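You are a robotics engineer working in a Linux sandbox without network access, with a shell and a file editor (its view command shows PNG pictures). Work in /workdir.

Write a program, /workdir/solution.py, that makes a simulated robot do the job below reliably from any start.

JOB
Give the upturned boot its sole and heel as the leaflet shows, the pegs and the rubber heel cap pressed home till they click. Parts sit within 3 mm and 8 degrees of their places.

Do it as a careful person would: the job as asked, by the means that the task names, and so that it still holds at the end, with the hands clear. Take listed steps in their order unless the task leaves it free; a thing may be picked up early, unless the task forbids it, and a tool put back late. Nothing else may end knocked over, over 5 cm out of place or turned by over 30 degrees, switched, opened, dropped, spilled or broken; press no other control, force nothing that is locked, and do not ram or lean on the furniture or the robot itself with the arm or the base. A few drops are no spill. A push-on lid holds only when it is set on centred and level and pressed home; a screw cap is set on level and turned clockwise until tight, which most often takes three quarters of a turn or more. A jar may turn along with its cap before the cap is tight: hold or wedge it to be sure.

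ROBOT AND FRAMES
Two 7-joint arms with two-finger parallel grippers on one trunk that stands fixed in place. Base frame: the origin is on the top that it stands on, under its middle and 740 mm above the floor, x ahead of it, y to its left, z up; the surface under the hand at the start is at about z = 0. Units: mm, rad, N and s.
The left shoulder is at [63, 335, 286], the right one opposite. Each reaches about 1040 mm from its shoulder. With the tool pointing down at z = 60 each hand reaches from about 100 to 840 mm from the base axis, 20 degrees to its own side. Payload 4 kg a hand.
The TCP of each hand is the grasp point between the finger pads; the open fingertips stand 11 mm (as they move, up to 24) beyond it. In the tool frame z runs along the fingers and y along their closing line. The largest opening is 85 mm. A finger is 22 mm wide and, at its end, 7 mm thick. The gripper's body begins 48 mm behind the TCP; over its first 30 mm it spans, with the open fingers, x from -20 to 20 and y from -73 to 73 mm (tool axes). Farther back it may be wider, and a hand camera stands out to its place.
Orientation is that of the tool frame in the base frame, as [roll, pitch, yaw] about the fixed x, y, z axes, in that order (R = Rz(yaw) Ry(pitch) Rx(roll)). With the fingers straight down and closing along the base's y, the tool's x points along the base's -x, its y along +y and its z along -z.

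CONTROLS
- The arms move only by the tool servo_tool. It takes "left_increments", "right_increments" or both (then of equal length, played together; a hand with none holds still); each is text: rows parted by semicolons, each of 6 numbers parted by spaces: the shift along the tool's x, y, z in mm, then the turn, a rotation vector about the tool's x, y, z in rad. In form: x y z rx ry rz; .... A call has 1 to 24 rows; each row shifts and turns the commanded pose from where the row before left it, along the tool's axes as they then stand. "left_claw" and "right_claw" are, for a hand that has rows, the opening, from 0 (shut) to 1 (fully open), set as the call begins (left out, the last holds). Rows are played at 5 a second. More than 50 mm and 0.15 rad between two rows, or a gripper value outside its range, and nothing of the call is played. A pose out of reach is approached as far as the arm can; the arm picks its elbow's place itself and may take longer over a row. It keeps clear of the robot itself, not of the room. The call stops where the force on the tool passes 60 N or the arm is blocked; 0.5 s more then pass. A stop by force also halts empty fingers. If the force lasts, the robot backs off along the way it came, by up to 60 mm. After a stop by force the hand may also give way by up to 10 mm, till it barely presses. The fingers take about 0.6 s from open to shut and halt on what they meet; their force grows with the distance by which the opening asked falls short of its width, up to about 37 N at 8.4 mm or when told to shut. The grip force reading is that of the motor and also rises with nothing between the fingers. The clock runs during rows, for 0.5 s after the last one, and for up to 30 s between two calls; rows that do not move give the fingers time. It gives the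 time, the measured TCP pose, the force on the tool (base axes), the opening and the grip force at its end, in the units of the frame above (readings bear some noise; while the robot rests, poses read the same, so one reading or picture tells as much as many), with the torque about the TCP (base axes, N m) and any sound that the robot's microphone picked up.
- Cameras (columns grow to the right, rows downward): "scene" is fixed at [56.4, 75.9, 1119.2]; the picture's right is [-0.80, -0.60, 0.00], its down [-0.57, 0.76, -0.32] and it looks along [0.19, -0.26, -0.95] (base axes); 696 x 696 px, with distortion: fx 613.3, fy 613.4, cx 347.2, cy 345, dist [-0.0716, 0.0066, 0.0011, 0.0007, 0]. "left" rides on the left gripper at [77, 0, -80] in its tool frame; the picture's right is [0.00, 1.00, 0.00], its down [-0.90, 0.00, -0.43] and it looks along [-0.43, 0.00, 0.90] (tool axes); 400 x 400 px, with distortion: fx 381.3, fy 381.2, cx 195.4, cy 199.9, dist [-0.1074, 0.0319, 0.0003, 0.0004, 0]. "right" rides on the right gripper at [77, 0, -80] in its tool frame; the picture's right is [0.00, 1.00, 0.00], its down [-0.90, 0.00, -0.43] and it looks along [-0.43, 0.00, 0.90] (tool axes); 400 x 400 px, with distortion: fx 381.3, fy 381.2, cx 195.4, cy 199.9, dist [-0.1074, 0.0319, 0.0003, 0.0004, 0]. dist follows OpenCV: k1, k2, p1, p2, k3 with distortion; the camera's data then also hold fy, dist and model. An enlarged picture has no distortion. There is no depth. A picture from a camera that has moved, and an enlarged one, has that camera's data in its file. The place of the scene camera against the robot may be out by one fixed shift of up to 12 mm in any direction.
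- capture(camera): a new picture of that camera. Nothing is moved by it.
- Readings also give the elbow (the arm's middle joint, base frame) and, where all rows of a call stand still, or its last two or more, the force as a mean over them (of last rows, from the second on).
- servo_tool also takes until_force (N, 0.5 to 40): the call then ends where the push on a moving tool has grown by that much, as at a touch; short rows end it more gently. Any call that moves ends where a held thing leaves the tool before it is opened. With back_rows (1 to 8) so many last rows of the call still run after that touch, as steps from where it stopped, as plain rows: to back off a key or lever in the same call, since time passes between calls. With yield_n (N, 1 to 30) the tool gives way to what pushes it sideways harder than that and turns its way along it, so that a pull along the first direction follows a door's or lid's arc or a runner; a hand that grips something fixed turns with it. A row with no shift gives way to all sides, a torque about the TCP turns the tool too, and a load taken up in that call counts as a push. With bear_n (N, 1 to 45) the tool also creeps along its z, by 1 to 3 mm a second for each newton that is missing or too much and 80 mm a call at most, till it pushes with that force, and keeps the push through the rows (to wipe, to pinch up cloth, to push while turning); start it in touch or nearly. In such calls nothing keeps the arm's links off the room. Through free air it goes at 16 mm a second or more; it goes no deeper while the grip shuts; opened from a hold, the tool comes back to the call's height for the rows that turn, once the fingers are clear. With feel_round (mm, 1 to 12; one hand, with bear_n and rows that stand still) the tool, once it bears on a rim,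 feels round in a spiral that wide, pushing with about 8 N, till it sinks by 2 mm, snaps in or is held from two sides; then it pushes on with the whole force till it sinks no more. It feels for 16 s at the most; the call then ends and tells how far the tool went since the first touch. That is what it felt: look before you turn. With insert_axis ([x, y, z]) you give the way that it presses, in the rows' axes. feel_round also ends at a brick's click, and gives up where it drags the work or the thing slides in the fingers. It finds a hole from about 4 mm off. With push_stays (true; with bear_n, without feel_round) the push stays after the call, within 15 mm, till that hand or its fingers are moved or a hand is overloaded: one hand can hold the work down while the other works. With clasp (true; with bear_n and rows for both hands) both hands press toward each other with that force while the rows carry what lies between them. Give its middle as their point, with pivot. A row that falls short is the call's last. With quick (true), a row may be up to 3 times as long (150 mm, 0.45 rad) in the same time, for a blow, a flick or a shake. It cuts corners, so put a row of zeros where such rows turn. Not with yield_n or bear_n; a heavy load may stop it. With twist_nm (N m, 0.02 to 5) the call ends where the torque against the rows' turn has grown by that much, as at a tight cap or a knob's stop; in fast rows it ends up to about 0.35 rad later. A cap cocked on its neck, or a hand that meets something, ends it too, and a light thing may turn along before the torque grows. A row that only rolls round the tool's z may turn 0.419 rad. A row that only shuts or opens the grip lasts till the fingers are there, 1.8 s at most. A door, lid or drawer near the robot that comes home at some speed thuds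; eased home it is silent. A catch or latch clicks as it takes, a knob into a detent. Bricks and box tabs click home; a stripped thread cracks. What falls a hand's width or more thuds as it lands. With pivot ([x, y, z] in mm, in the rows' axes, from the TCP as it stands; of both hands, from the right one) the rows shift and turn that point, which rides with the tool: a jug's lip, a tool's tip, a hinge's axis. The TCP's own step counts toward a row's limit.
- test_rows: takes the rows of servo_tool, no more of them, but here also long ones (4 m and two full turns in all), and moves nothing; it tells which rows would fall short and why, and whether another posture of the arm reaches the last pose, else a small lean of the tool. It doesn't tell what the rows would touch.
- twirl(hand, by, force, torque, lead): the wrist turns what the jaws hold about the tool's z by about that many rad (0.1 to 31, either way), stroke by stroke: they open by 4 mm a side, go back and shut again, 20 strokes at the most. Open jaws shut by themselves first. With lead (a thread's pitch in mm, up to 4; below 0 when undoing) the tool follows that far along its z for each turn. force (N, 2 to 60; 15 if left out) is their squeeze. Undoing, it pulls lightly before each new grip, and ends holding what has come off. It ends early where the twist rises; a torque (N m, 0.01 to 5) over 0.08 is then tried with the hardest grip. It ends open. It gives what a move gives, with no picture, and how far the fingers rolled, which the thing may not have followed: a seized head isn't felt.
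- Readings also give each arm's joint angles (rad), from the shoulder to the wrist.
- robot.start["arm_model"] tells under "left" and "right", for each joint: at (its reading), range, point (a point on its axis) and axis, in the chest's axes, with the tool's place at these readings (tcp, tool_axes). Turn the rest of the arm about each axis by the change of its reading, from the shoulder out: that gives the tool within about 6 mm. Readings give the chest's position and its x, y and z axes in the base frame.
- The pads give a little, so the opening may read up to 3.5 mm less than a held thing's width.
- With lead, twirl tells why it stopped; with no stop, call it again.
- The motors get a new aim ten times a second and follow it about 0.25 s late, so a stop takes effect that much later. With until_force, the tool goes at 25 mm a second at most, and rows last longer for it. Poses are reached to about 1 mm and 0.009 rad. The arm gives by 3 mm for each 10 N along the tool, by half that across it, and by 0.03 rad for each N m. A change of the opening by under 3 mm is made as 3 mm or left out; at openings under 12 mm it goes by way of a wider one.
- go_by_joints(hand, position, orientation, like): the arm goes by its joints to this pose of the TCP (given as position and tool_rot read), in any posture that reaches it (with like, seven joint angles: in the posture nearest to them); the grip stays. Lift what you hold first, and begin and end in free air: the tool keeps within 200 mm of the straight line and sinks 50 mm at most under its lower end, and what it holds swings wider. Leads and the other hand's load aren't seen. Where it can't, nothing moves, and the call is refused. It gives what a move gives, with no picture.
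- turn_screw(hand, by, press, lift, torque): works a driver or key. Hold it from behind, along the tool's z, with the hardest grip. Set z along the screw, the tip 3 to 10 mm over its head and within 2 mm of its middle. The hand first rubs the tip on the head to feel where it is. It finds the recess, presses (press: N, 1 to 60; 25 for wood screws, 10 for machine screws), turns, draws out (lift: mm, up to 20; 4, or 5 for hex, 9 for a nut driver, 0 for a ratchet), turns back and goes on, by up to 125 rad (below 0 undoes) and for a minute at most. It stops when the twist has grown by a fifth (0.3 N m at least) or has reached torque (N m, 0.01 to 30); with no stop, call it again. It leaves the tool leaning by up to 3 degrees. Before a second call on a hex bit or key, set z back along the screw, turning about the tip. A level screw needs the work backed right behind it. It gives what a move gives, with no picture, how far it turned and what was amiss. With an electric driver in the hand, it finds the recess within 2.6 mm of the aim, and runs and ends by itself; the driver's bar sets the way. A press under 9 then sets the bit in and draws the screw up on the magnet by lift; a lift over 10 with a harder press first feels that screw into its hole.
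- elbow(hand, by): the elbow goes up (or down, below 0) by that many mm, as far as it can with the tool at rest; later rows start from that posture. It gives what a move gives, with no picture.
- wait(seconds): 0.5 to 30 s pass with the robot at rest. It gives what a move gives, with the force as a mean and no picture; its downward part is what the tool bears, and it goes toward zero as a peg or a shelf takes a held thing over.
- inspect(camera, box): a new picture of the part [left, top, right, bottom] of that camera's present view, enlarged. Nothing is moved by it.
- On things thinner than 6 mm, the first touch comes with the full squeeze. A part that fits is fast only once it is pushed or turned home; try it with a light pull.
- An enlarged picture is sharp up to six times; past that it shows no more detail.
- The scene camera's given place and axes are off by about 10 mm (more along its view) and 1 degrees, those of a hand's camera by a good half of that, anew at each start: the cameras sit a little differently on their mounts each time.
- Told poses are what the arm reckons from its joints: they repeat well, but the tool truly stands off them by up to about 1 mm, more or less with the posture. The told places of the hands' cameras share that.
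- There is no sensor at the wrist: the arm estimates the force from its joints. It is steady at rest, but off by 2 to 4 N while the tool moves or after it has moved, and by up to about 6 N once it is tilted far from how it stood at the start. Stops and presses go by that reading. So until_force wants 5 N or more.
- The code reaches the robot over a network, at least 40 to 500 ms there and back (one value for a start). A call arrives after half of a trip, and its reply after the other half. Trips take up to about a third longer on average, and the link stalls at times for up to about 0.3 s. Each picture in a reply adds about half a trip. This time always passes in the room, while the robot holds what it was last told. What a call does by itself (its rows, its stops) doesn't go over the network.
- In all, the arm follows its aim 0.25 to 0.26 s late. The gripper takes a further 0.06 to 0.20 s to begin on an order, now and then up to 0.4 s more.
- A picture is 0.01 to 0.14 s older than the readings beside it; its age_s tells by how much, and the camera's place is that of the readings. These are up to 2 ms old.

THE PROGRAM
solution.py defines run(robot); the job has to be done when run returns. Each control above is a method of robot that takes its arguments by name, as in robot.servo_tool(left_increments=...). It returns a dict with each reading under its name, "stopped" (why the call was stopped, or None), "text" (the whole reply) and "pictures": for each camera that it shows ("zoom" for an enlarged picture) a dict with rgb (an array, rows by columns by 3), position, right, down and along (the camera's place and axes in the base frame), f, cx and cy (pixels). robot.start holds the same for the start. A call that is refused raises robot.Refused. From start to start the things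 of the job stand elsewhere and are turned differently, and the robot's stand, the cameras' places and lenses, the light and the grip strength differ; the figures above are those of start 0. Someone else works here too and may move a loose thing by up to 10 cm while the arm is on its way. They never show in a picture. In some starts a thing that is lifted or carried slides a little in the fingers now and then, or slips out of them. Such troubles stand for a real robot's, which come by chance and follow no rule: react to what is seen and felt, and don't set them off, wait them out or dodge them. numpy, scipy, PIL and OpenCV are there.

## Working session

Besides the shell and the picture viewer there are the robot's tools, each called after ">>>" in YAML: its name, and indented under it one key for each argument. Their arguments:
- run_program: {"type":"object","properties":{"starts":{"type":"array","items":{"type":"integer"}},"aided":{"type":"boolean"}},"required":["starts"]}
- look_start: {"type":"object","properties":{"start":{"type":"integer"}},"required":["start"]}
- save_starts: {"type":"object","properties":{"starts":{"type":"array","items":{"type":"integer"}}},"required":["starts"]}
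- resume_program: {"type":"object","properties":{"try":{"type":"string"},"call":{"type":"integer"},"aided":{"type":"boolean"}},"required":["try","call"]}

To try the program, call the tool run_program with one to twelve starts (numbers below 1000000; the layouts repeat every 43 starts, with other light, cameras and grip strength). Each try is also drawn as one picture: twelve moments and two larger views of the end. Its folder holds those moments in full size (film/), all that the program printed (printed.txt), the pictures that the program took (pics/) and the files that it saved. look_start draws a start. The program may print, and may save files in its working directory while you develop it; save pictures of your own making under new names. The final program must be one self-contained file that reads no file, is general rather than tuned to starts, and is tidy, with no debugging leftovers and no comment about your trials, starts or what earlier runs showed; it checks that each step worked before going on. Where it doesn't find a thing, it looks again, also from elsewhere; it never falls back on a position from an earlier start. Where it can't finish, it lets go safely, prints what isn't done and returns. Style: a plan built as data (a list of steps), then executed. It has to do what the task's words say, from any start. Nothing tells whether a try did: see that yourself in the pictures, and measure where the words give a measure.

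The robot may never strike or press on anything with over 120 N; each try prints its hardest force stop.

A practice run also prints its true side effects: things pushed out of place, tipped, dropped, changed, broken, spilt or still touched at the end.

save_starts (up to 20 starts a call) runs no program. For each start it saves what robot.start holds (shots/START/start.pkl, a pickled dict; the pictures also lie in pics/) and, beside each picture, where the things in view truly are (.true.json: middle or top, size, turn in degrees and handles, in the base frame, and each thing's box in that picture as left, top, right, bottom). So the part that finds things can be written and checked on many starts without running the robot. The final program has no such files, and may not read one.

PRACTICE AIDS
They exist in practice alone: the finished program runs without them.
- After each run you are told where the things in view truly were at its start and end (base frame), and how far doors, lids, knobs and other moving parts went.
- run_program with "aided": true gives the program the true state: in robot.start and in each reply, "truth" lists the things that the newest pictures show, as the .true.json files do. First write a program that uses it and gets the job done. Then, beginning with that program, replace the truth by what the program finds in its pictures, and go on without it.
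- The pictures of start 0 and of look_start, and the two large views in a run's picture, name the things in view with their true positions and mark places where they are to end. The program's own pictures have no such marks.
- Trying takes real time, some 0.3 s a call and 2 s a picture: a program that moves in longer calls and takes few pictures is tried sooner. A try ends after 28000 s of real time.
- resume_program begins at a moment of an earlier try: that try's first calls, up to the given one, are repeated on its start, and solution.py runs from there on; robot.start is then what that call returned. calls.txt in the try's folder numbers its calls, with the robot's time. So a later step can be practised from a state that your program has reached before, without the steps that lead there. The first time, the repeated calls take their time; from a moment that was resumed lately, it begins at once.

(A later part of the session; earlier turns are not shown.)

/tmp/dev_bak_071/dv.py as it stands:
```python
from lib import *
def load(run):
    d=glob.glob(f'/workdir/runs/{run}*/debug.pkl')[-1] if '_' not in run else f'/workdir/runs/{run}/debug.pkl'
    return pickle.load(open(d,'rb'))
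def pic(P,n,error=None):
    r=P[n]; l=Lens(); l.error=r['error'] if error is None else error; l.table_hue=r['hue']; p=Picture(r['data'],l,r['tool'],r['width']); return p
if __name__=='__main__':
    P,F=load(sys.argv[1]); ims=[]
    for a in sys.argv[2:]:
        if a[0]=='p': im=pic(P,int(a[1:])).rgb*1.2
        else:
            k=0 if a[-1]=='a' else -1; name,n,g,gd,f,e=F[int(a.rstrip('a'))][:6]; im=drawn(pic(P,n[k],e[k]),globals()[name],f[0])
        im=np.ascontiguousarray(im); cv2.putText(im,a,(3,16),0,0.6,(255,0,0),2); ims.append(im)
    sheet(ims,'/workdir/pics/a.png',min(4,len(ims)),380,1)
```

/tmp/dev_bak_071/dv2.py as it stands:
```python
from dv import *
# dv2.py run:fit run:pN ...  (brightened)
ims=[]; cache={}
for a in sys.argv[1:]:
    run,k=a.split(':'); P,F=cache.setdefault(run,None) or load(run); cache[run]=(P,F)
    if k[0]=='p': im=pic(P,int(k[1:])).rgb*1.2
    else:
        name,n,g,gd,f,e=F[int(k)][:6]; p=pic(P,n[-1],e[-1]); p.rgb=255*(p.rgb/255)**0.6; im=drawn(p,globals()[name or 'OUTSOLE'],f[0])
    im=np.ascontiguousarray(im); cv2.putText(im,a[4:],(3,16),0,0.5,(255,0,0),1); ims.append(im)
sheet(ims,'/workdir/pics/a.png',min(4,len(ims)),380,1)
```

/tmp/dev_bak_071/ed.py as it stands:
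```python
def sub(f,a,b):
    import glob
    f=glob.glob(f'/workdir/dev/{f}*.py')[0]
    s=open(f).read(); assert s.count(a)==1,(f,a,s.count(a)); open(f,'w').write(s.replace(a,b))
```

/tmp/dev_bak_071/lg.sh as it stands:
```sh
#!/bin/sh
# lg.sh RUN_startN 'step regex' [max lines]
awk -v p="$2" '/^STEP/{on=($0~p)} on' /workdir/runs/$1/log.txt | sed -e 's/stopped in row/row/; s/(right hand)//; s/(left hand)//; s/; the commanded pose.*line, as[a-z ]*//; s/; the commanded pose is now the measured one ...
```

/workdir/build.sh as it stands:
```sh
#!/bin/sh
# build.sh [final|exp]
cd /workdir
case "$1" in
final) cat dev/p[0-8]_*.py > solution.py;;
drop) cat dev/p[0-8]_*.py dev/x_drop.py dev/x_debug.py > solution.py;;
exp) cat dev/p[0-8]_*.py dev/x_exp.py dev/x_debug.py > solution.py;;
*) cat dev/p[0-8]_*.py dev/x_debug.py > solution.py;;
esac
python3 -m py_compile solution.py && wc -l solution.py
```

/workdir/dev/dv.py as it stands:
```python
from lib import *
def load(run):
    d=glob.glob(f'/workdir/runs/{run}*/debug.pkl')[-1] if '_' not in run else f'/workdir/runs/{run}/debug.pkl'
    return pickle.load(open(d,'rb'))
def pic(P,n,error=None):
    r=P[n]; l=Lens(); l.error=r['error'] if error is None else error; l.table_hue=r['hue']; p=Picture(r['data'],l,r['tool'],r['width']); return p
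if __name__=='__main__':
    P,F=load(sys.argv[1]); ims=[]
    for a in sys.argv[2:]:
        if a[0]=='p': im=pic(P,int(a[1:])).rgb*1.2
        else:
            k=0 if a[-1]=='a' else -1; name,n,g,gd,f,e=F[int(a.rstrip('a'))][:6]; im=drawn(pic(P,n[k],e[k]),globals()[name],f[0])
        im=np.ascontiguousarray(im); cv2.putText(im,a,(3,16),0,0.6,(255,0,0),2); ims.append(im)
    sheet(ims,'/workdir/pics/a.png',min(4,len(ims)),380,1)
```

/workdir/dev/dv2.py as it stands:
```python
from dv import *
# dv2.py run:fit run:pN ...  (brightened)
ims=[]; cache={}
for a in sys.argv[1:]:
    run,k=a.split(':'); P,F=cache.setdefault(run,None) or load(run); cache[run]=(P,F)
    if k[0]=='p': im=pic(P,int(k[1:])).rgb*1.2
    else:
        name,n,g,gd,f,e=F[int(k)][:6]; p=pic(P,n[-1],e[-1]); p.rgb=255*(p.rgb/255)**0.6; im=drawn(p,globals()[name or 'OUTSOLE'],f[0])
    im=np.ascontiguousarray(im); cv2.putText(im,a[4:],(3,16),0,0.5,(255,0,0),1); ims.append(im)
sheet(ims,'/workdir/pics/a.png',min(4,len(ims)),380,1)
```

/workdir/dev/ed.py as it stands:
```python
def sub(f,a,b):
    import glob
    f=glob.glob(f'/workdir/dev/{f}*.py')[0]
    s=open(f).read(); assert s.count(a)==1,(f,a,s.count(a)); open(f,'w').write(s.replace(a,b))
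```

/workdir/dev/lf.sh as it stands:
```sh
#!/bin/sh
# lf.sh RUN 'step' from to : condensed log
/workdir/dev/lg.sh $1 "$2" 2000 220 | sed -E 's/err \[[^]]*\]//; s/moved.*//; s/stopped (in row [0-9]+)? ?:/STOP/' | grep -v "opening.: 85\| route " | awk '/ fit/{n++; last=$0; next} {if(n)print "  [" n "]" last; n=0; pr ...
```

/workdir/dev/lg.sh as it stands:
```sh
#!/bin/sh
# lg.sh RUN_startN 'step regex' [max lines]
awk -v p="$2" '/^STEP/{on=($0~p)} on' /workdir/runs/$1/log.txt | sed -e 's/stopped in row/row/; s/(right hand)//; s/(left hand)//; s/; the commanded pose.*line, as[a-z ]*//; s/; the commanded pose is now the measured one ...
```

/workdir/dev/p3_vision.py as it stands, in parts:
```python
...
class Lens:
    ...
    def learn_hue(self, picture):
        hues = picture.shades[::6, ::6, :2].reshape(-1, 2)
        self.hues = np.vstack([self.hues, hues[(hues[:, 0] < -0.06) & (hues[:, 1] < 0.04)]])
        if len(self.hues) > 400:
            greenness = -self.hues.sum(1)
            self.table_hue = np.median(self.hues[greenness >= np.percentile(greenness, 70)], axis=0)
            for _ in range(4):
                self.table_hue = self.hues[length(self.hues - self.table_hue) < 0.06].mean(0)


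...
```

```bash
cd /workdir/dev; cat > /tmp/e1.py <<'EOF'
from ed import *
sub('p3','''hues[(hues[:, 0] < -0.06) & (hues[:, 1] < 0.04)]''','''hues[(hues.max(1) < 0.07) & (hues.sum(1) < -0.13)]''')
EOF
PYTHONPATH=.:$PYTHONPATH python3 /tmp/e1.py; cd ..; ./build.sh; dev/lf.sh 115_start291 'peg 3' 1 75
```

```text
2122 solution.py
STEP peg 3 call 89
 l reach t209 #91 [ 161. -108.1 186.9] w14.8/0 F[ 1. -0. -1.] head pan, tilt: [0.265, 1.201]
 [2] fit22 PEG_BLOCK p[26] (166.64 -128.64 -0.49 | 0.11 0.07 136.22) sup 0.99 
 grip left (-0.00 -0.00 38.60 | 180.00 0.00 150.00) pitch 0 cost 0.0 side 1 cpu 1.4
 l line t215 #95 [ 161. -108.1 186.9] w14.8/0 F[ 1. -0. -0.] o15.0 head pan, tilt: [0.265, 1.201]
 l reach t218 #96 [ 195.6 -156.1 87.2] w14.8/0 F[ 0. 0. -2.] head pan, tilt: [0.265, 1.201]
 [1] fit23 PEG p[27] (195.81 -156.43 3.49 | 0.20 0.00 136.22) sup 1.00 
 l line t219 #98 [ 196. -156.3 66.1] w14.8/0 F[ 0. 0. -1.] u15 head pan, tilt: [0.265, 1.201]
 l line t221 #99 [ 195.9 -156.3 42.1] w14.8/0 F[-1. 1. -0.] u8 head pan, tilt: [0.265, 1.201]
 l line t223 #100 [ 195.9 -156.3 42.1] w5.9/37 F[-0. -0. -0.] o0.0 head pan, tilt: [0.265, 1.201]
 l line t225 #101 [ 195.9 -156.3 87.1] w0.0/14 F[ 0. 0. -2.] head pan, tilt: [0.265, 1.201]
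 l line t226 #102 [ 195.9 -156.3 87.1] w4.0/0 F[ 0. 0. -2.] o3.5 head pan, tilt: [0.265, 1.201]
 [3] fit26 PEG p[28] (195.95 -156.38 48.44 | 0.21 -0.02 136.20) sup 0.00 
 l reach t233 #106 [ 64.2 100.3 201.3] w4.0/0 F[0. 0. 0.] head pan, tilt: [0.265, 1.201]
 [3] fit29 PEG p[29] (63.89 100.67 162.80 | 0.05 0.11 150.01) sup 0.00 
>>> peg 3: it was not seen in the hand
>>> peg 3: press
 l reach t236 #109 [ 68.2 102.4 214.6] w4.0/0 F[ 2. -0. -2.] head pan, tilt: [0.265, 1.201]
 l reach t242 #112 [ 64. 105.4 214.6] w85.1/0 F[-0. 1. -1.] head pan, tilt: [0.265, 1.201]
 [14] fit43 PEG p[30, 31] (63.82 100.20 134.64 | -2.42 -1.28 -45.01) sup 0.02 
 l reach t245 #114 [126.1 50.9 269. ] w85.1/0 F[ 1. 2. -2.] head pan, tilt: [0.265, 1.201]
 [2] fit45 PEG p[33] (92.45 89.65 149.03 | -178.60 85.51 -37.70) sup 0.69 
 l reach t254 #117 [105.1 110. 242. ] w85.1/0 F[ 0. 0. -1.] head pan, tilt: [0.265, 1.201]
 [15] fit60 PEG p[33, 34] (100.71 93.53 152.68 | 3.83 79.83 171.58) sup 0.13 
 grip left (-20.10 -0.00 29.25 | -0.00 90.00 0.00) pitch 0 cost 0.0 side 1 cpu 1.8
 l line t259 #119 [105.1 110. 242. ] w15.1/0 F[ 0. 0. -1.] o15.0 head pan, tilt: [0.265, 1.201]
 l reach t268 #120 [ 65.8 111.2 211.6] w15.1/0 F[ 1. -0. -0.] head pan, tilt: [0.265, 1.201]
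 [1] fit61 PEG p[33, 35] (90.16 91.37 145.37 | -177.39 86.67 -37.20) sup 0.36 
>>> peg 3: it does not lie where it was seen
>>> peg 3: press
 l reach t271 #122 [ 67.7 103.9 214.4] w15.1/0 F[-0. -2. -1.] head pan, tilt: [0.265, 1.201]
 l reach t276 #125 [ 62.7 105. 214.2] w85.1/0 F[ 0. 0. -2.] head pan, tilt: [0.265, 1.201]
 [14] fit75 PEG p[36, 37] (62.88 99.90 135.20 | -13.35 3.76 -45.46) sup 0.10 
 l reach t282 #127 [ 88.4 87.7 262.7] w85.1/0 F[ 1. 0. -1.] head pan, tilt: [0.265, 1.201]
 [2] fit77 PEG p[38] (76.09 54.70 140.33 | 179.08 88.90 -69.42) sup 0.29 
 l reach t282 #128 [-151.6 232.7 186.5] w85.1/0 F[ 1. 0. -1.] head pan, tilt: [0.265, 1.201]
 l reach t282 #128 [-166.3 209. 183.1] w85.1/0 F[ 1. 0. -1.] head pan, tilt: [0.265, 1.201]
 l reach t282 #128 [-146.2 213.3 183.1] w85.1/0 F[ 1. 0. -1.] head pan, tilt: [0.265, 1.201]
 l reach t310 #130 [-161.3 228.4 186.5] w85.1/0 F[-0. -0. -2.] head pan, tilt: [0.265, 1.201]
 [1] fit78 PEG_BLOCK p[39] (-123.49 284.87 -0.01 | 0.01 0.00 152.02) sup 0.53 
 l reach t310 #131 [ 181. -114.9 186.6] w85.1/0 F[-0. -0. -2.] head pan, tilt: [0.265, 1.201]
 l reach t310 #131 [ 185.5 -124.2 186.6] w85.1/0 F[-0. -0. -2.] head pan, tilt: [0.265, 1.201]
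 l reach t310 #131 [ 172.3 -109.1 186.6] w85.1/0 F[-0. -0. -2.] head pan, tilt: [0.265, 1.201]
 l reach t310 #131 [ 184.8 -134.6 186.6] w85.1/0 F[-0. -0. -2.] head pan, tilt: [0.265, 1.201]
 l reach t310 #131 [ 179.1 -143.2 186.6] w85.1/0 F[-0. -0. -2.] head pan, tilt: [0.265, 1.201]
 l reach t310 #131 [ 169.7 -147.8 186.6] w85.1/0 F[-0. -0. -2.] head pan, tilt: [0.265, 1.201]
 r reach t343 #134 [ 177.6 -145.1 169.9] w85.1/0 F[2. 0. 0.] head pan, tilt: [0.265, 1.201]
 [2] fit80 PEG_BLOCK p[41] (166.86 -128.08 -0.52 | -0.07 -1.28 136.24) sup 0.98 
 grip right (-0.02 0.06 40.14 | 180.00 10.00 -75.00) pitch -10 cost 0.0 side 1 cpu 1.8
 l reach t310 #136 [320.9 260. 330. ] w85.1/0 F[-0. -0. -2.] head pan, tilt: [0.265, 1.201]
 l reach t310 #136 [234. 283.3 310. ] w85.1/0 F[-0. -0. -2.] head pan, tilt: [0.265, 1.201]
 l reach t310 #136 [406.5 129.9 400. ] w85.1/0 F[-0. -0. -2.] head pan, tilt: [0.265, 1.201]
 l reach t378 #140 [293.9 194.9 330. ] w85.1/0 F[ 2. -1. -0.] head pan, tilt: [0.265, 1.201]
 r line t380 #141 [ 177.6 -145.1 169.9] w14.8/0 F[ 2. -0. 0.] o15.0 head pan, tilt: [0.265, 1.201]
 r reach t386 #142 [ 200.8 -150.4 87.1] w14.8/0 F[-1. -1. -0.] head pan, tilt: [0.265, 1.201]
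 [1] fit81 PEG p[42] (195.69 -156.41 2.80 | -0.21 -1.20 136.24) sup 0.15 
>>> peg 3: it does not lie where it was seen
>>> peg 3: press
 l reach t388 #144 [320.9 260. 330. ] w85.1/0 F[ 1. -0. -2.] head pan, tilt: [0.265, 1.201]
 r reach t394 #147 [ 62.3 93.3 199.2] w14.8/0 F[ 1. -0. 1.] head pan, tilt: [0.265, 1.201]
 r reach t399 #150 [ 57.2 98.8 199.2] w85.1/0 F[ 0. 0. -1.] head pan, tilt: [0.265, 1.201]
 [14] fit95 PEG p[43, 44] (64.47 100.38 134.27 | -3.79 -0.84 -45.04) sup 0.18 
 r reach t407 #154 [ 173.3 -145.6 116. ] w85.1/0 F[-1. -1. 0.] head pan, tilt: [0.265, 1.201]
 [4] fit99 PEG p[46] (205.64 -164.49 16.13 | -5.07 -0.58 36.04) sup 0.79 
 r reach t414 #157 [ 229.3 -178. 109.8] w85.1/0 F[ 1. -2. 1.] head pan, tilt: [0.265, 1.201]
 [15] fit114 PEG p[46, 47] (205.96 -165.03 21.84 | -12.86 -1.46 36.28) sup 0.07 
 grip left (0.00 -0.00 38.60 | 180.00 0.00 -120.00) pitch 0 cost 0.0 side 1 cpu 1.8
 r reach t420 #159 [ 389.2 -520.1 660. ] w85.1/0 F[ 1. 1. -2.] head pan, tilt: [0.265, 1.201]
 l line t422 #160 [320.9 260. 330. ] w15.1/0 F[ 1. -0. -2.] o15.0 head pan, tilt: [0.265, 1.201]
 l reach t426 #161 [ 200.6 -159. 99.4] w15.1/0 F[-1. 0. -1.] head pan, tilt: [0.265, 1.201]
 [1] fit115 PEG p[46, 48] (207.50 -165.40 16.62 | -8.76 -0.68 36.04) sup 0.22 
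>>> peg 3: it does not lie where it was seen
>>> peg 3: press
 l reach t430 #164 [ 67.6 103.4 214.6] w15.1/0 F[ 1. -1. -1.] head pan, tilt: [0.265, 1.201]
 l reach t436 #167 [ 63.8 105.5 214.4] w85.1/0 F[ 2. 0. -1.] head pan, tilt: [0.265, 1.201]
```

```bash
cd /workdir; dev/lf.sh 115_start291 'peg 3' 76 200 | grep -v "reach\|line\|grip" | cut -c1-110; cd dev; python3 dv2.py 115_start291:p27 115_start291:p32 115_start291:45 115_start291:p39 115_start291:p41 115_start291:p42 115_start291:99 115_start291:p48
```

```text
 [14] fit129 PEG p[49, 50] (63.67 100.06 134.74 | -3.18 -0.06 -45.04) sup 0.12 
 [2] fit131 PEG_BLOCK p[52] (166.46 -128.56 -0.40 | -0.12 0.24 136.20) sup 0.99 
 [1] fit132 PEG p[53] (195.73 -157.02 3.45 | 0.12 0.02 136.20) sup 0.10 
>>> peg 3: it does not lie where it was seen
>>> peg 3: press
 [14] fit146 PEG p[54, 55] (63.80 100.51 134.73 | -0.47 1.53 -45.05) sup 0.14 
 [2] fit148 PEG_BLOCK p[57] (166.50 -128.63 -0.45 | -0.07 0.29 136.26) sup 0.99 
 [1] fit149 PEG p[58] (194.87 -155.84 3.98 | -0.67 0.15 136.26) sup 0.05 
>>> peg 3: it does not lie where it was seen
>>> peg 3: press
 [14] fit163 PEG p[59, 60] (62.66 99.99 135.30 | -13.05 5.45 -45.65) sup 0.12 
 [2] fit165 PEG_BLOCK p[62] (166.76 -128.59 -0.43 | -0.01 0.30 136.25) sup 0.99 
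 [1] fit166 PEG p[63] (198.02 -155.21 4.68 | 0.42 0.03 136.24) sup 0.12 
>>> peg 3: it does not lie where it was seen
>>> peg 3: press
 [14] fit180 PEG p[64, 65] (64.31 100.30 134.60 | 1.99 -3.32 -45.10) sup 0.02 
 [2] fit182 PEG_BLOCK p[67] (166.43 -128.53 -0.46 | -0.08 0.41 136.24) sup 0.99 
 [1] fit183 PEG p[68] (195.37 -155.67 3.90 | -0.09 0.52 136.24) sup 0.05 
>>> peg 3: it does not lie where it was seen
>>> peg 3: press
 [14] fit197 PEG p[69, 70] (64.03 100.42 134.71 | 0.16 -1.14 -45.04) sup 0.02 
 [2] fit199 PEG_BLOCK p[72] (166.50 -128.63 -0.44 | -0.06 0.37 136.23) sup 1.00 
 [1] fit200 PEG p[73] (196.74 -154.61 4.62 | 0.40 0.30 136.23) sup 0.12 
>>> peg 3: it does not lie where it was seen
>>> peg 3: press
 [14] fit214 PEG p[74, 75] (64.12 99.92 134.50 | 0.09 -3.84 -45.04) sup 0.02 
 [2] fit216 PEG_BLOCK p[77] (166.52 -128.72 -0.41 | -0.03 0.19 136.24) sup 0.99 
 [1] fit217 PEG p[78] (196.22 -155.49 3.43 | -0.33 -0.28 136.25) sup 0.10 
>>> peg 3: it does not lie where it was seen
>>> peg 3: press
 [14] fit231 PEG p[79, 80] (63.79 100.77 134.68 | 3.05 3.47 -44.95) sup 0.14 
 [2] fit233 PEG_BLOCK p[82] (166.60 -128.46 -0.46 | 0.05 0.05 136.29) sup 1.00 
 [1] fit234 PEG p[83] (193.51 -157.87 4.50 | -0.37 0.36 136.29) sup 0.10 
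>>> peg 3: it does not lie where it was seen
>>> peg 3: press
 [14] fit248 PEG p[84, 85] (63.84 100.13 134.84 | -1.71 -2.23 -45.01) sup 0.00 
 [2] fit250 PEG_BLOCK p[87] (166.55 -128.59 -0.42 | -0.05 0.24 136.24) sup 0.99 
 [1] fit251 PEG p[88] (198.45 -159.07 5.08 | 1.07 -0.61 136.24) sup 0.85 
 [1] fit252 PEG p[89] (197.87 -159.68 50.28 | 1.38 -0.90 136.29) sup 1.00 
 [3] fit255 PEG p[90] (63.60 99.78 162.61 | 0.06 0.19 -59.83) sup 0.00 
 depth 6.4
>>> peg 3: press
 [14] fit269 PEG p[91, 92] (63.96 100.25 134.66 | 0.22 -2.12 -45.05) sup 0.02 
>>> peg 3: attempt returned False
>>> Not done: peg 3, steel shank, cork filler, leather midsole, rubber outsole, brown heel lift, cream heel li
```

View /workdir/pics/a.png

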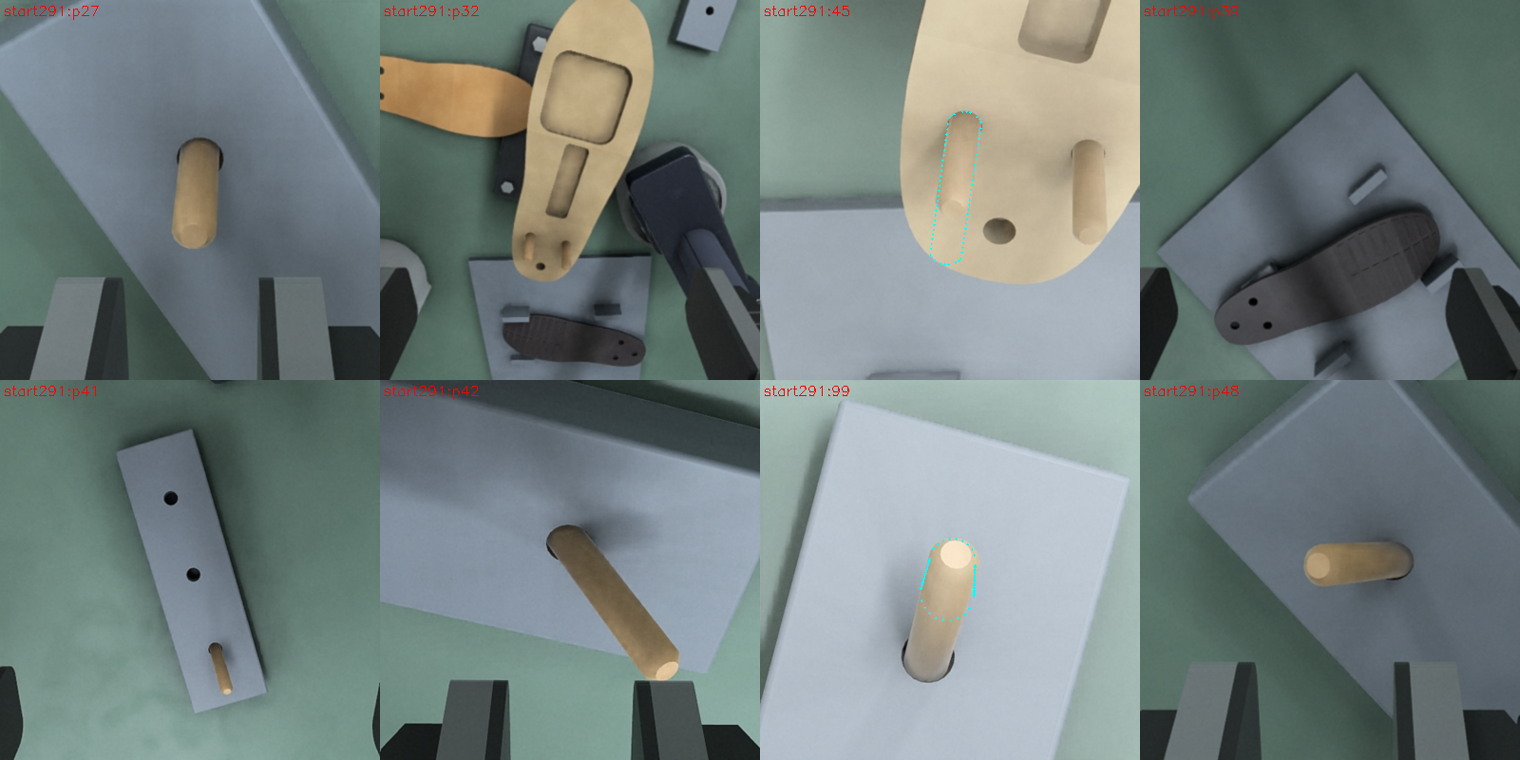

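```bash
cd /workdir; dev/lf.sh 115_start248 'steel shank' 1 100 | sed -E 's/head pan.*//' | cut -c1-120
```

```text
STEP steel shank call 118
 l reach t316 #120 [294.6 -27.8 128.5] w14.8/0 F[ 1. -0. 0.] 
 [2] fit28 SHANK p[32] (311.39 -51.56 15.67 | -0.05 -0.14 128.92) sup 1.00 
 grip left (-0.00 -0.00 23.65 | 180.00 0.00 180.00) pitch 0 cost 0.0 side 1 cpu 0.1
 l line t322 #124 [294.6 -27.8 128.5] w21.3/0 F[ 1. -0. -0.] o21.0 
 l reach t325 #125 [311.4 -51.7 84.3] w21.3/0 F[-1. 1. -0.] 
 [1] fit29 SHANK p[32, 33] (311.54 -51.09 16.52 | 0.10 0.38 128.98) sup 1.00 
 l line t327 #127 [311.4 -50.8 64.2] w21.3/0 F[-0. 0. -0.] u15 
 l line t330 #128 [311.5 -50.9 40.2] w21.3/0 F[-1. 1. -0.] u8 
 l line t332 #129 [311.5 -50.9 40.2] w12.0/32 F[-1. 1. -0.] o0.0 
 l line t334 #130 [311.5 -50.9 85.2] w12.0/32 F[-0. 1. -2.] 
 [3] fit32 SHANK p[34] (308.33 -46.19 58.34 | -0.23 6.29 129.13) sup 0.93 
 l reach t339 #133 [114.9 48.9 196.1] w12.0/32 F[-0. 1. -1.] 
 [1] fit33 SHANK p[35] (112.74 52.24 168.94 | -0.11 9.26 135.53) sup 0.81 
 l line t342 #135 [114.2 48.9 180.1] w12.0/32 F[-1. 1. -1.] u8 
 l line t343 #136 [114.2 48.9 174.2] w12.0/32 F[0. 0. 2.] u8 
 l line t345 #137 [114.2 48.9 174.2] w20.8/0 F[-1. 1. 0.] o21.0 
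 l line t347 #138 [114.2 48.9 219.2] w20.8/0 F[-0. 2. -1.] 
 [1] fit34 SHANK p[36] (114.22 50.07 140.43 | -0.42 -14.99 -43.83) sup 1.00 
 l reach t349 #140 [108.8 55.9 216.2] w20.8/0 F[ 0. 0. -0.] 
 l line t352 #141 [108.8 55.9 185.2] w0.0/26 F[-0. 0. 1.] o0.0 
 l line t353 #142 [108.8 55.9 179.2] w0.0/25 F[-1. 1. 1.] 
 l line t355 #143 [108.8 55.9 171.2] w0.0/22 F[-1. 4. 7.] u15 
 l line t357 #144 [102.8 62.4 169.7] w0.0/22 F[ 1. -0. 4.] u12 
 l line t359 #145 [102.8 62.4 179.7] w0.0/25 F[-1. 0. -1.] 
 [1] fit35 SHANK p[37] (114.11 50.63 140.64 | -0.35 -14.81 -43.98) sup 1.00 
>>> steel shank: settle False
>>> steel shank: attempt returned False
 l reach t364 #148 [120.1 42. 255.7] w85.3/0 F[-1. 2. -0.] 
 [4] fit39 SHANK p[39] (116.04 48.61 147.46 | 0.38 17.46 135.97) sup 1.00 
 l reach t367 #151 [105.3 59.4 194. ] w85.3/0 F[-1. 0. 0.] 
 [1] fit40 SHANK p[40] (113.81 51.78 140.86 | -0.20 -14.03 -43.92) sup 0.97 
 l reach t370 #153 [108.8 55.9 216.2] w85.3/0 F[-0. 1. -1.] 
 l line t372 #154 [108.8 55.9 185.2] w0.0/25 F[-1. 0. -1.] o0.0 
 l line t373 #155 [108.8 55.9 179.2] w0.0/25 F[-1. 0. -0.] 
 l line t375 #156 [108.8 55.9 171.2] w0.0/22 F[-1. 2. 8.] u15 
 l line t378 #157 [102.5 62.1 169.7] w0.0/22 F[0. 1. 6.] u12 
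 l line t379 #158 [102.5 62.1 179.7] w0.0/25 F[-0. 1. -0.] 
 [1] fit41 SHANK p[41] (113.92 50.74 140.63 | -0.27 -14.92 -44.04) sup 1.00 
>>> steel shank: settle False
 grip left (-0.16 -0.00 25.92 | 180.00 20.00 180.00) pitch -20 cost 0.0 side 1 cpu 0.3
 l line t384 #161 [108.8 55.9 216.2] w21.3/0 F[-0. -0. -2.] o21.0 
 l reach t386 #162 [112.3 52.9 219.3] w21.3/0 F[-1. 1. -0.] 
 [1] fit42 SHANK p[39, 42] (115.93 49.17 146.33 | 0.00 15.74 136.01) sup 1.00 
 l line t389 #164 [112.3 52.7 198.5] w21.3/0 F[-1. -0. 1.] u15 
 l line t391 #165 [111. 53.9 174.5] w21.3/0 F[-1. 0. 0.] u8 
 l line t393 #166 [111. 53.9 174.5] w4.7/29 F[-1. 0. 0.] o0.0 
 l line t396 #167 [111. 53.9 219.5] w0.0/24 F[-0. 0. -1.] 
 [3] fit45 SHANK p[43] (115.89 49.38 191.93 | 0.04 15.81 136.00) sup 0.00 
 l reach t397 #169 [131.1 34.4 209.5] w0.0/24 F[-1. 0. -0.] STOP the held thing left the tool 
>>> steel shank: the left arm was stopped on its way: STOP the held thing left the tool
 l reach t401 #171 [118.7 46.1 267.9] w0.0/25 F[-1. 0. 0.] 
 [3] fit48 SHANK p[45] (112.41 55.32 142.34 | -23.56 13.34 142.71) sup 1.00 
 l reach t411 #175 [114. 53.6 234.6] w85.3/0 F[-1. 1. 0.] 
 [1] fit49 SHANK p[45, 46] (113.75 53.94 147.31 | -23.33 15.33 143.10) sup 1.00 
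 grip left (-15.84 0.00 20.85 | 180.00 -60.00 0.00) pitch 60 cost 0.0 side -1 cpu 0.2
 l line t414 #177 [114. 53.6 234.6] w20.8/0 F[-1. 1. 0.] o21.0 
 l reach t428 #178 [137.3 14.8 214.5] w20.8/0 F[-1. -2. 0.] 
 [1] fit50 None p[45, 46, 47] (113.85 54.18 147.71 | -23.42 14.37 142.56) sup 1.00 
 l line t431 #180 [128.1 26.8 195.4] w20.8/0 F[-0. -0. 2.] u15 
 l line t435 #181 [117.2 41.2 169.8] w20.3/0 F[-1. -0. 3.] u8 row 14 : FORCE
>>> steel shank: the fingers met something on their way down
 l line t437 #182 [120.7 36.5 213. ] w20.8/0 F[-1. 0. 1.] u15 
 l reach t440 #183 [138.7 50.3 258.8] w20.8/0 F[-1. -1. -0.] 
 [2] fit52 SHANK p[49] (114.22 53.10 146.65 | 0.25 0.60 143.19) sup 1.00 
 l reach t452 #187 [113.4 51. 236.1] w85.3/0 F[-1. 1. 0.] 
 [1] fit53 SHANK p[49, 50] (114.12 53.85 148.07 | -19.46 14.77 142.46) sup 0.98 
 grip left (-29.84 0.00 20.85 | 180.00 -60.00 0.00) pitch 60 cost 3.0 side -1 cpu 0.7
 l line t456 #189 [113.4 51. 236.1] w21.3/0 F[-1. 1. 0.] o21.0 
 l reach t464 #190 [149.8 8.2 216.9] w21.3/0 F[-1. -0. 0.] 
 [1] fit54 None p[49, 50, 51] (113.95 54.01 148.34 | -20.60 14.53 142.46) sup 0.98 
 l line t467 #192 [139.6 19.7 197.9] w21.3/0 F[-0. -1. 1.] u15 
 l line t471 #193 [128.5 33.6 172.3] w21.3/0 F[-1. -0. 3.] u8 row 15 : FORCE
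>>> steel shank: the fingers met something on their way down
 l reach t474 #194 [138.8 48.5 259.7] w21.3/0 F[-1. -0. -1.] 
 [2] fit56 SHANK p[53] (114.29 53.26 146.10 | 0.22 0.60 143.09) sup 0.97 
 l reach t486 #198 [113.4 51.7 235.5] w85.3/0 F[-1. 1. 0.] 
 [1] fit57 SHANK p[53, 54] (114.16 53.80 147.32 | -20.73 14.90 142.54) sup 1.00 
 grip left (-15.84 0.00 20.85 | 180.00 -60.00 0.00) pitch 60 cost 0.0 side -1 cpu 0.8
 l line t490 #200 [113.4 51.7 235.5] w20.8/0 F[-1. 1. 0.] o21.0 
 l reach t498 #201 [138.6 15.7 214.6] w20.8/0 F[-1. 0. 1.] 
 [1] fit58 None p[53, 54, 55] (113.77 54.00 147.68 | -21.01 14.53 142.53) sup 1.00 
 l line t501 #203 [128.6 27.8 195.5] w20.8/0 F[-0. -0. 1.] u15 
 l line t504 #204 [117.5 41.7 169.9] w20.3/0 F[-2. -0. 2.] u8 row 15 : FORCE
>>> steel shank: the fingers met something on their way down
 l line t507 #205 [121.1 37.3 213.1] w20.8/0 F[-1. -0. 0.] u15 
 l reach t509 #206 [138.9 49.1 258.9] w20.8/0 F[-0. 1. -0.] 
 [2] fit60 SHANK p[57] (114.29 53.09 146.12 | 0.21 0.65 142.99) sup 0.97 
 l reach t522 #210 [113.3 51. 235.1] w85.3/0 F[-1. 2. -1.] 
 [1] fit61 SHANK p[57, 58] (114.24 53.80 147.48 | -20.47 14.75 142.47) sup 1.00 
 grip left (-29.84 0.00 20.85 | 180.00 -60.00 0.00) pitch 60 cost 3.0 side -1 cpu 0.8
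 l line t526 #212 [113.3 51. 235.1] w20.8/0 F[-1. 2. -1.] o21.0 
 l reach t534 #213 [149.6 7.5 216.9] w20.8/0 F[-2. -1. -0.] 
 [1] fit62 None p[57, 58, 59] (114.03 54.06 148.29 | -20.64 14.55 142.46) sup 0.98 
 l line t537 #215 [139.7 19.7 197.9] w20.8/0 F[-1. -0. 1.] u15 
 l line t541 #216 [128.6 33.6 172.3] w20.8/0 F[-1. -0. 2.] u8 row 14 : FORCE
>>> steel shank: the fingers met something on their way down
 l reach t543 #217 [138.9 48.3 259. ] w20.8/0 F[-2. 1. -2.] 
 [2] fit64 SHANK p[61] (114.19 53.18 146.52 | 0.24 0.61 143.11) sup 0.98 
 l reach t556 #221 [113.1 51.4 235.8] w85.3/0 F[-0. 1. -0.] 
```

```bash
cd /workdir; grep -n "fit3[0-3] " runs/115_start248/log.txt | cut -c1-200; cd dev; python3 dv2.py 115_start248:32 115_start248:33 115_start248:34 115_start248:35 115_start248:39 115_start248:48 115_start248:49 115_start248:50
```

```text
124:   fit30 SHANK p[34] (312.13 -50.37 62.00 | -0.14 1.45 128.95) sup 0.69 moved [ 0.8  -1.2   0.14 -0.26  1.07 -0.03]
125:   fit31 SHANK p[34] (312.09 -50.37 61.97 | -0.18 1.54 129.02) sup 0.71 moved [ 0.83 -1.17  0.12 -0.3   1.15  0.04]
126:   fit32 SHANK p[34] (308.33 -46.19 58.34 | -0.23 6.29 129.13) sup 0.93 moved [ 6.59 -0.88 -3.49 -0.36  5.9   0.15]
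128:   fit33 SHANK p[35] (112.74 52.24 168.94 | -0.11 9.26 135.53) sup 0.81 moved [-0.13 -0.43 -0.07  0.03 -0.24  0.44]
```

View /workdir/pics/a.png

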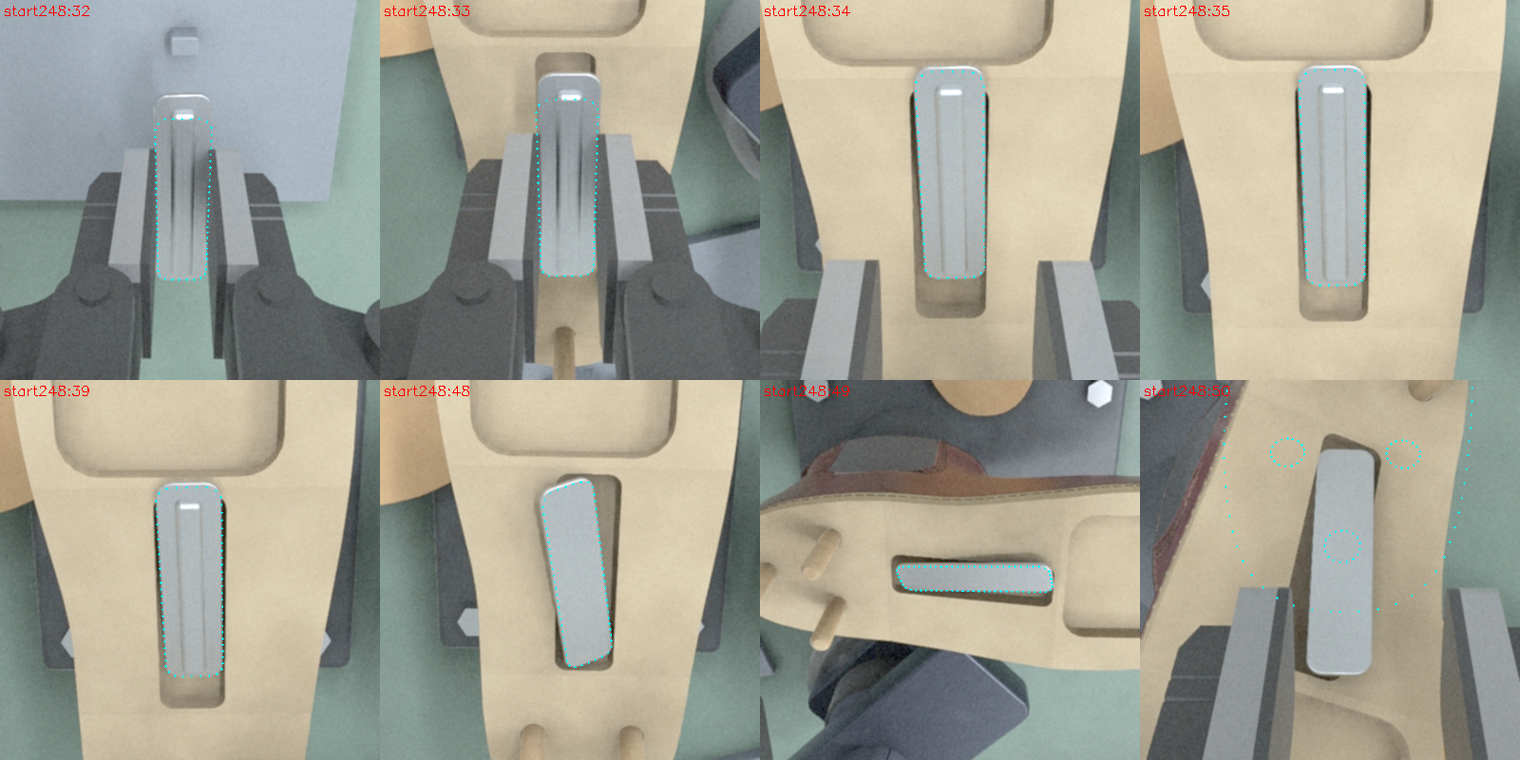

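```bash
cd /workdir; grep -l "STEP cork" runs/*/log.txt | wc -l; grep -H "settle" runs/*/printed.txt | grep -o "^runs/[^/]*\|[a-z]* [a-z]*: settle [A-Za-z]* @[0-9x]*" | tr '\n' ' ' | sed 's/runs\//\n/g'; echo; for r in runs/{9[0-9],10[0-9],115}_start*; do [ -f $r/log.txt ] && awk -v r=$r '/^STEP steel/{on=1} /^STEP cork/{on=0} on&&/w1[12]\.[0-9]\/[1-9]/{held=1} on&&/w2[01]\./{held=0} on&&held&&/fit/{s=$0; sub(/.*sup /,"",s); sub(/moved/,"",s); gsub(/[\[\]]/,"",s); split(s,a," "); printf "%s(%s,%s) ", a[1],a[2],a[4]; n++} END{if(n>2)print r; else printf "\r"}' $r/log.txt; done | tr '\r' '\n' | grep runs; for r in runs/{103,107,108,115}_start*; do awk -v r=$r '/^STEP steel/{on=1} /^STEP cork/{on=0} on&&/w1[12]\.[0-9]\/[1-9]/{held=1} on&&/w2[01]\./{held=0} on&&held&&/fit/{s=$0; sub(/.*sup /,"",s); split(s,a," "); printf "%s ", a[1]} END{printf "| "}' $r/log.txt; done
```

```text
151

076_start135 cork filler: settle True @383 
077_start135 steel shank: settle False @343 
078_start135 steel shank: settle True @335 
083_start143 cork filler: settle True @394 
083_start150 cork filler: settle True @331 
089_start153 steel shank: settle True @316 
089_start154 cork filler: settle True @326 
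089_start156 cork filler: settle False @371x6 
090_start156 cork filler: settle True @376 
091_start143 cork filler: settle True @399 
092_start154 cork filler: settle True @330 
093_start150 steel shank: settle False @335 
094_start150 cork filler: settle True @336 
107_start202 cork filler: settle True @343 
107_start248 steel shank: settle True @359 cork filler: settle True @420 
108_start291 steel shank: settle True @269 
115_start225 cork filler: settle True @409 
115_start248 steel shank: settle False @360x2 
0.96(0.31,0.01) 0.38(0.67,-1.87) 0.48(-0.28,-9.9) 0.46(-0.06,4.9) 0.40(-0.41,0.81) 0.38(0.89,-4.8) 0.55(-0.25,-8.62) 1.00(0.56,-16.86) 1.00(0.12,-0.3) 1.00(-0.12,-0.12) runs/107_start197
1.00(0.06,0.01) 0.80(-0.09,0.06) 0.50(-1.16,-9.58) 0.56(-13.1,-30.64) runs/107_start198
0.69(0.8,0.14) 0.71(0.83,0.12) 0.93(6.59,-3.49) 0.81(-0.13,-0.07) runs/115_start248
0.93 0.97 | | 1.00 1.00 | 0.96 0.96 | 1.00 1.00 | | 1.00 0.91 | | 1.00 0.96 | 0.81 0.84 | 1.00 1.00 | | 1.00 1.00 | 0.96 0.38 0.48 0.46 0.40 0.38 0.55 1.00 1.00 1.00 | 1.00 0.80 0.50 0.56 | 1.00 1.00 | 1.00 0.93 | 0.97 1.00 | 1.00 1.00 | 1.00 1.00 | 1.00 1.00 | 0.91 1.00 | 0.96 0.96 | 0.97 1.00 | | 0.97 1.00 | 1.00 0.93 | 1.00 1.00 | 1.00 1.00 | 0.94 0.91 | 1.00 1.00 | 0.96 1.00 | | 1.00 0.97 | 0.96 1.00 | 0.93 1.00 | 0.96 1.00 | 0.97 1.00 | 0.97 0.93 | 1.00 1.00 | | 0.97 1.00 | | 1.00 1.00 | 0.69 0.71 0.93 0.81 | | | 1.00 1.00 | 
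```

```bash
cd /workdir; for r in 077_start135 089_start153 093_start150 107_start248 108_start291; do echo == $r; awk '/^STEP steel/{on=1} /^STEP cork/{on=0} on' runs/$r/log.txt | sed -E 's/err \[[^]]*\]//; s/head pan.*//' | awk '{l[NR]=$0} /opening.: 0/{n++} /settle/{if(!s)s=NR} END{for(i=s-11;i<=s;i++) if(l[i]~/fit/||l[i+1]~/fit/||l[i]~/settle/) print l[i]}' | cut -c1-150; done
```

```text
== 077_start135
  r line t343 #20 [318.3  13.1 217.1]  w84.8/0 F[-0. -0.  0.] {'opening': 85.0}  
   fit1 SHANK p[9] (318.30 9.42 141.05 | -0.10 -5.28 -89.91) sup 1.00 moved [-1.57 -0.   -0.51 -0.11  4.49 -0.1 ]
>>> steel shank: settle False
== 089_start153
  l line t304 #135 [216.4  58.8 220.4]  w20.8/0 F[ 1. -1. -1.]   
   fit41 SHANK p[43] (216.39 59.49 142.25 | -0.05 -14.17 -89.53) sup 0.95 moved [-0.77 -0.31  0.69  0.05 -4.4   0.5 ]
  l line t316 #141 [216.7  63.9 216.9]  w85.3/0 F[-2.  0. -0.] {'opening': 85.0}  
   fit42 SHANK p[44] (216.45 58.83 141.64 | 0.12 -9.90 -89.85) sup 1.00 moved [-0.12 -0.25 -0.01  0.15 -0.13  0.19]
>>> steel shank: settle True
== 093_start150
STEP steel shank call 9
   fit0 SHANK p[9] (267.90 107.94 141.73 | -0.18 -10.03 -89.45) sup 0.48 moved [ 0.39  0.57  0.04 -0.13 -0.26  0.33]
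  r line t336 #17 [267.3 113.5 216.9]  w84.8/0 F[ 0.  2. -1.] {'opening': 85.0}  
   fit1 SHANK p[10] (267.11 108.68 141.45 | 0.22 -8.91 -90.22) sup 0.48 moved [-0.36 -0.22 -0.11  0.15  0.86 -0.43]
>>> steel shank: settle False
== 107_start248
  l line t346 #134 [110.2  54.2 217.4]  w20.8/0 F[-0.  1. -1.]   
   fit32 SHANK p[36] (112.50 52.07 141.15 | 0.23 -13.30 -46.38) sup 0.98 moved [-0.09 -0.2  -0.02 -0.05 -3.53 -1.39]
  l line t359 #142 [109.   55.9 216.4]  w85.3/0 F[ 0.  1. -1.] {'opening': 85.0}  
   fit33 SHANK p[37] (112.27 52.50 141.13 | 0.33 -9.97 -46.10) sup 1.00 moved [-0.47 -0.07  0.05  0.14 -0.2  -1.12]
>>> steel shank: settle True
== 108_start291
  l line t259 #119 [109.7  54.9 217.8]  w20.9/0 F[ 0.  1. -1.]   
   fit31 SHANK p[35] (111.68 53.01 141.54 | 0.24 -13.23 -45.47) sup 1.00 moved [-0.22  0.24  0.14  0.14 -3.46 -0.51]
  l line t269 #127 [107.9  56.4 216.7]  w84.8/0 F[ 1.  1. -1.] {'opening': 85.0}  
   fit32 SHANK p[36] (111.03 53.14 141.38 | 0.30 -9.61 -45.07) sup 1.00 moved [-0.69 -0.13  0.08  0.28  0.16 -0.13]
>>> steel shank: settle True
```

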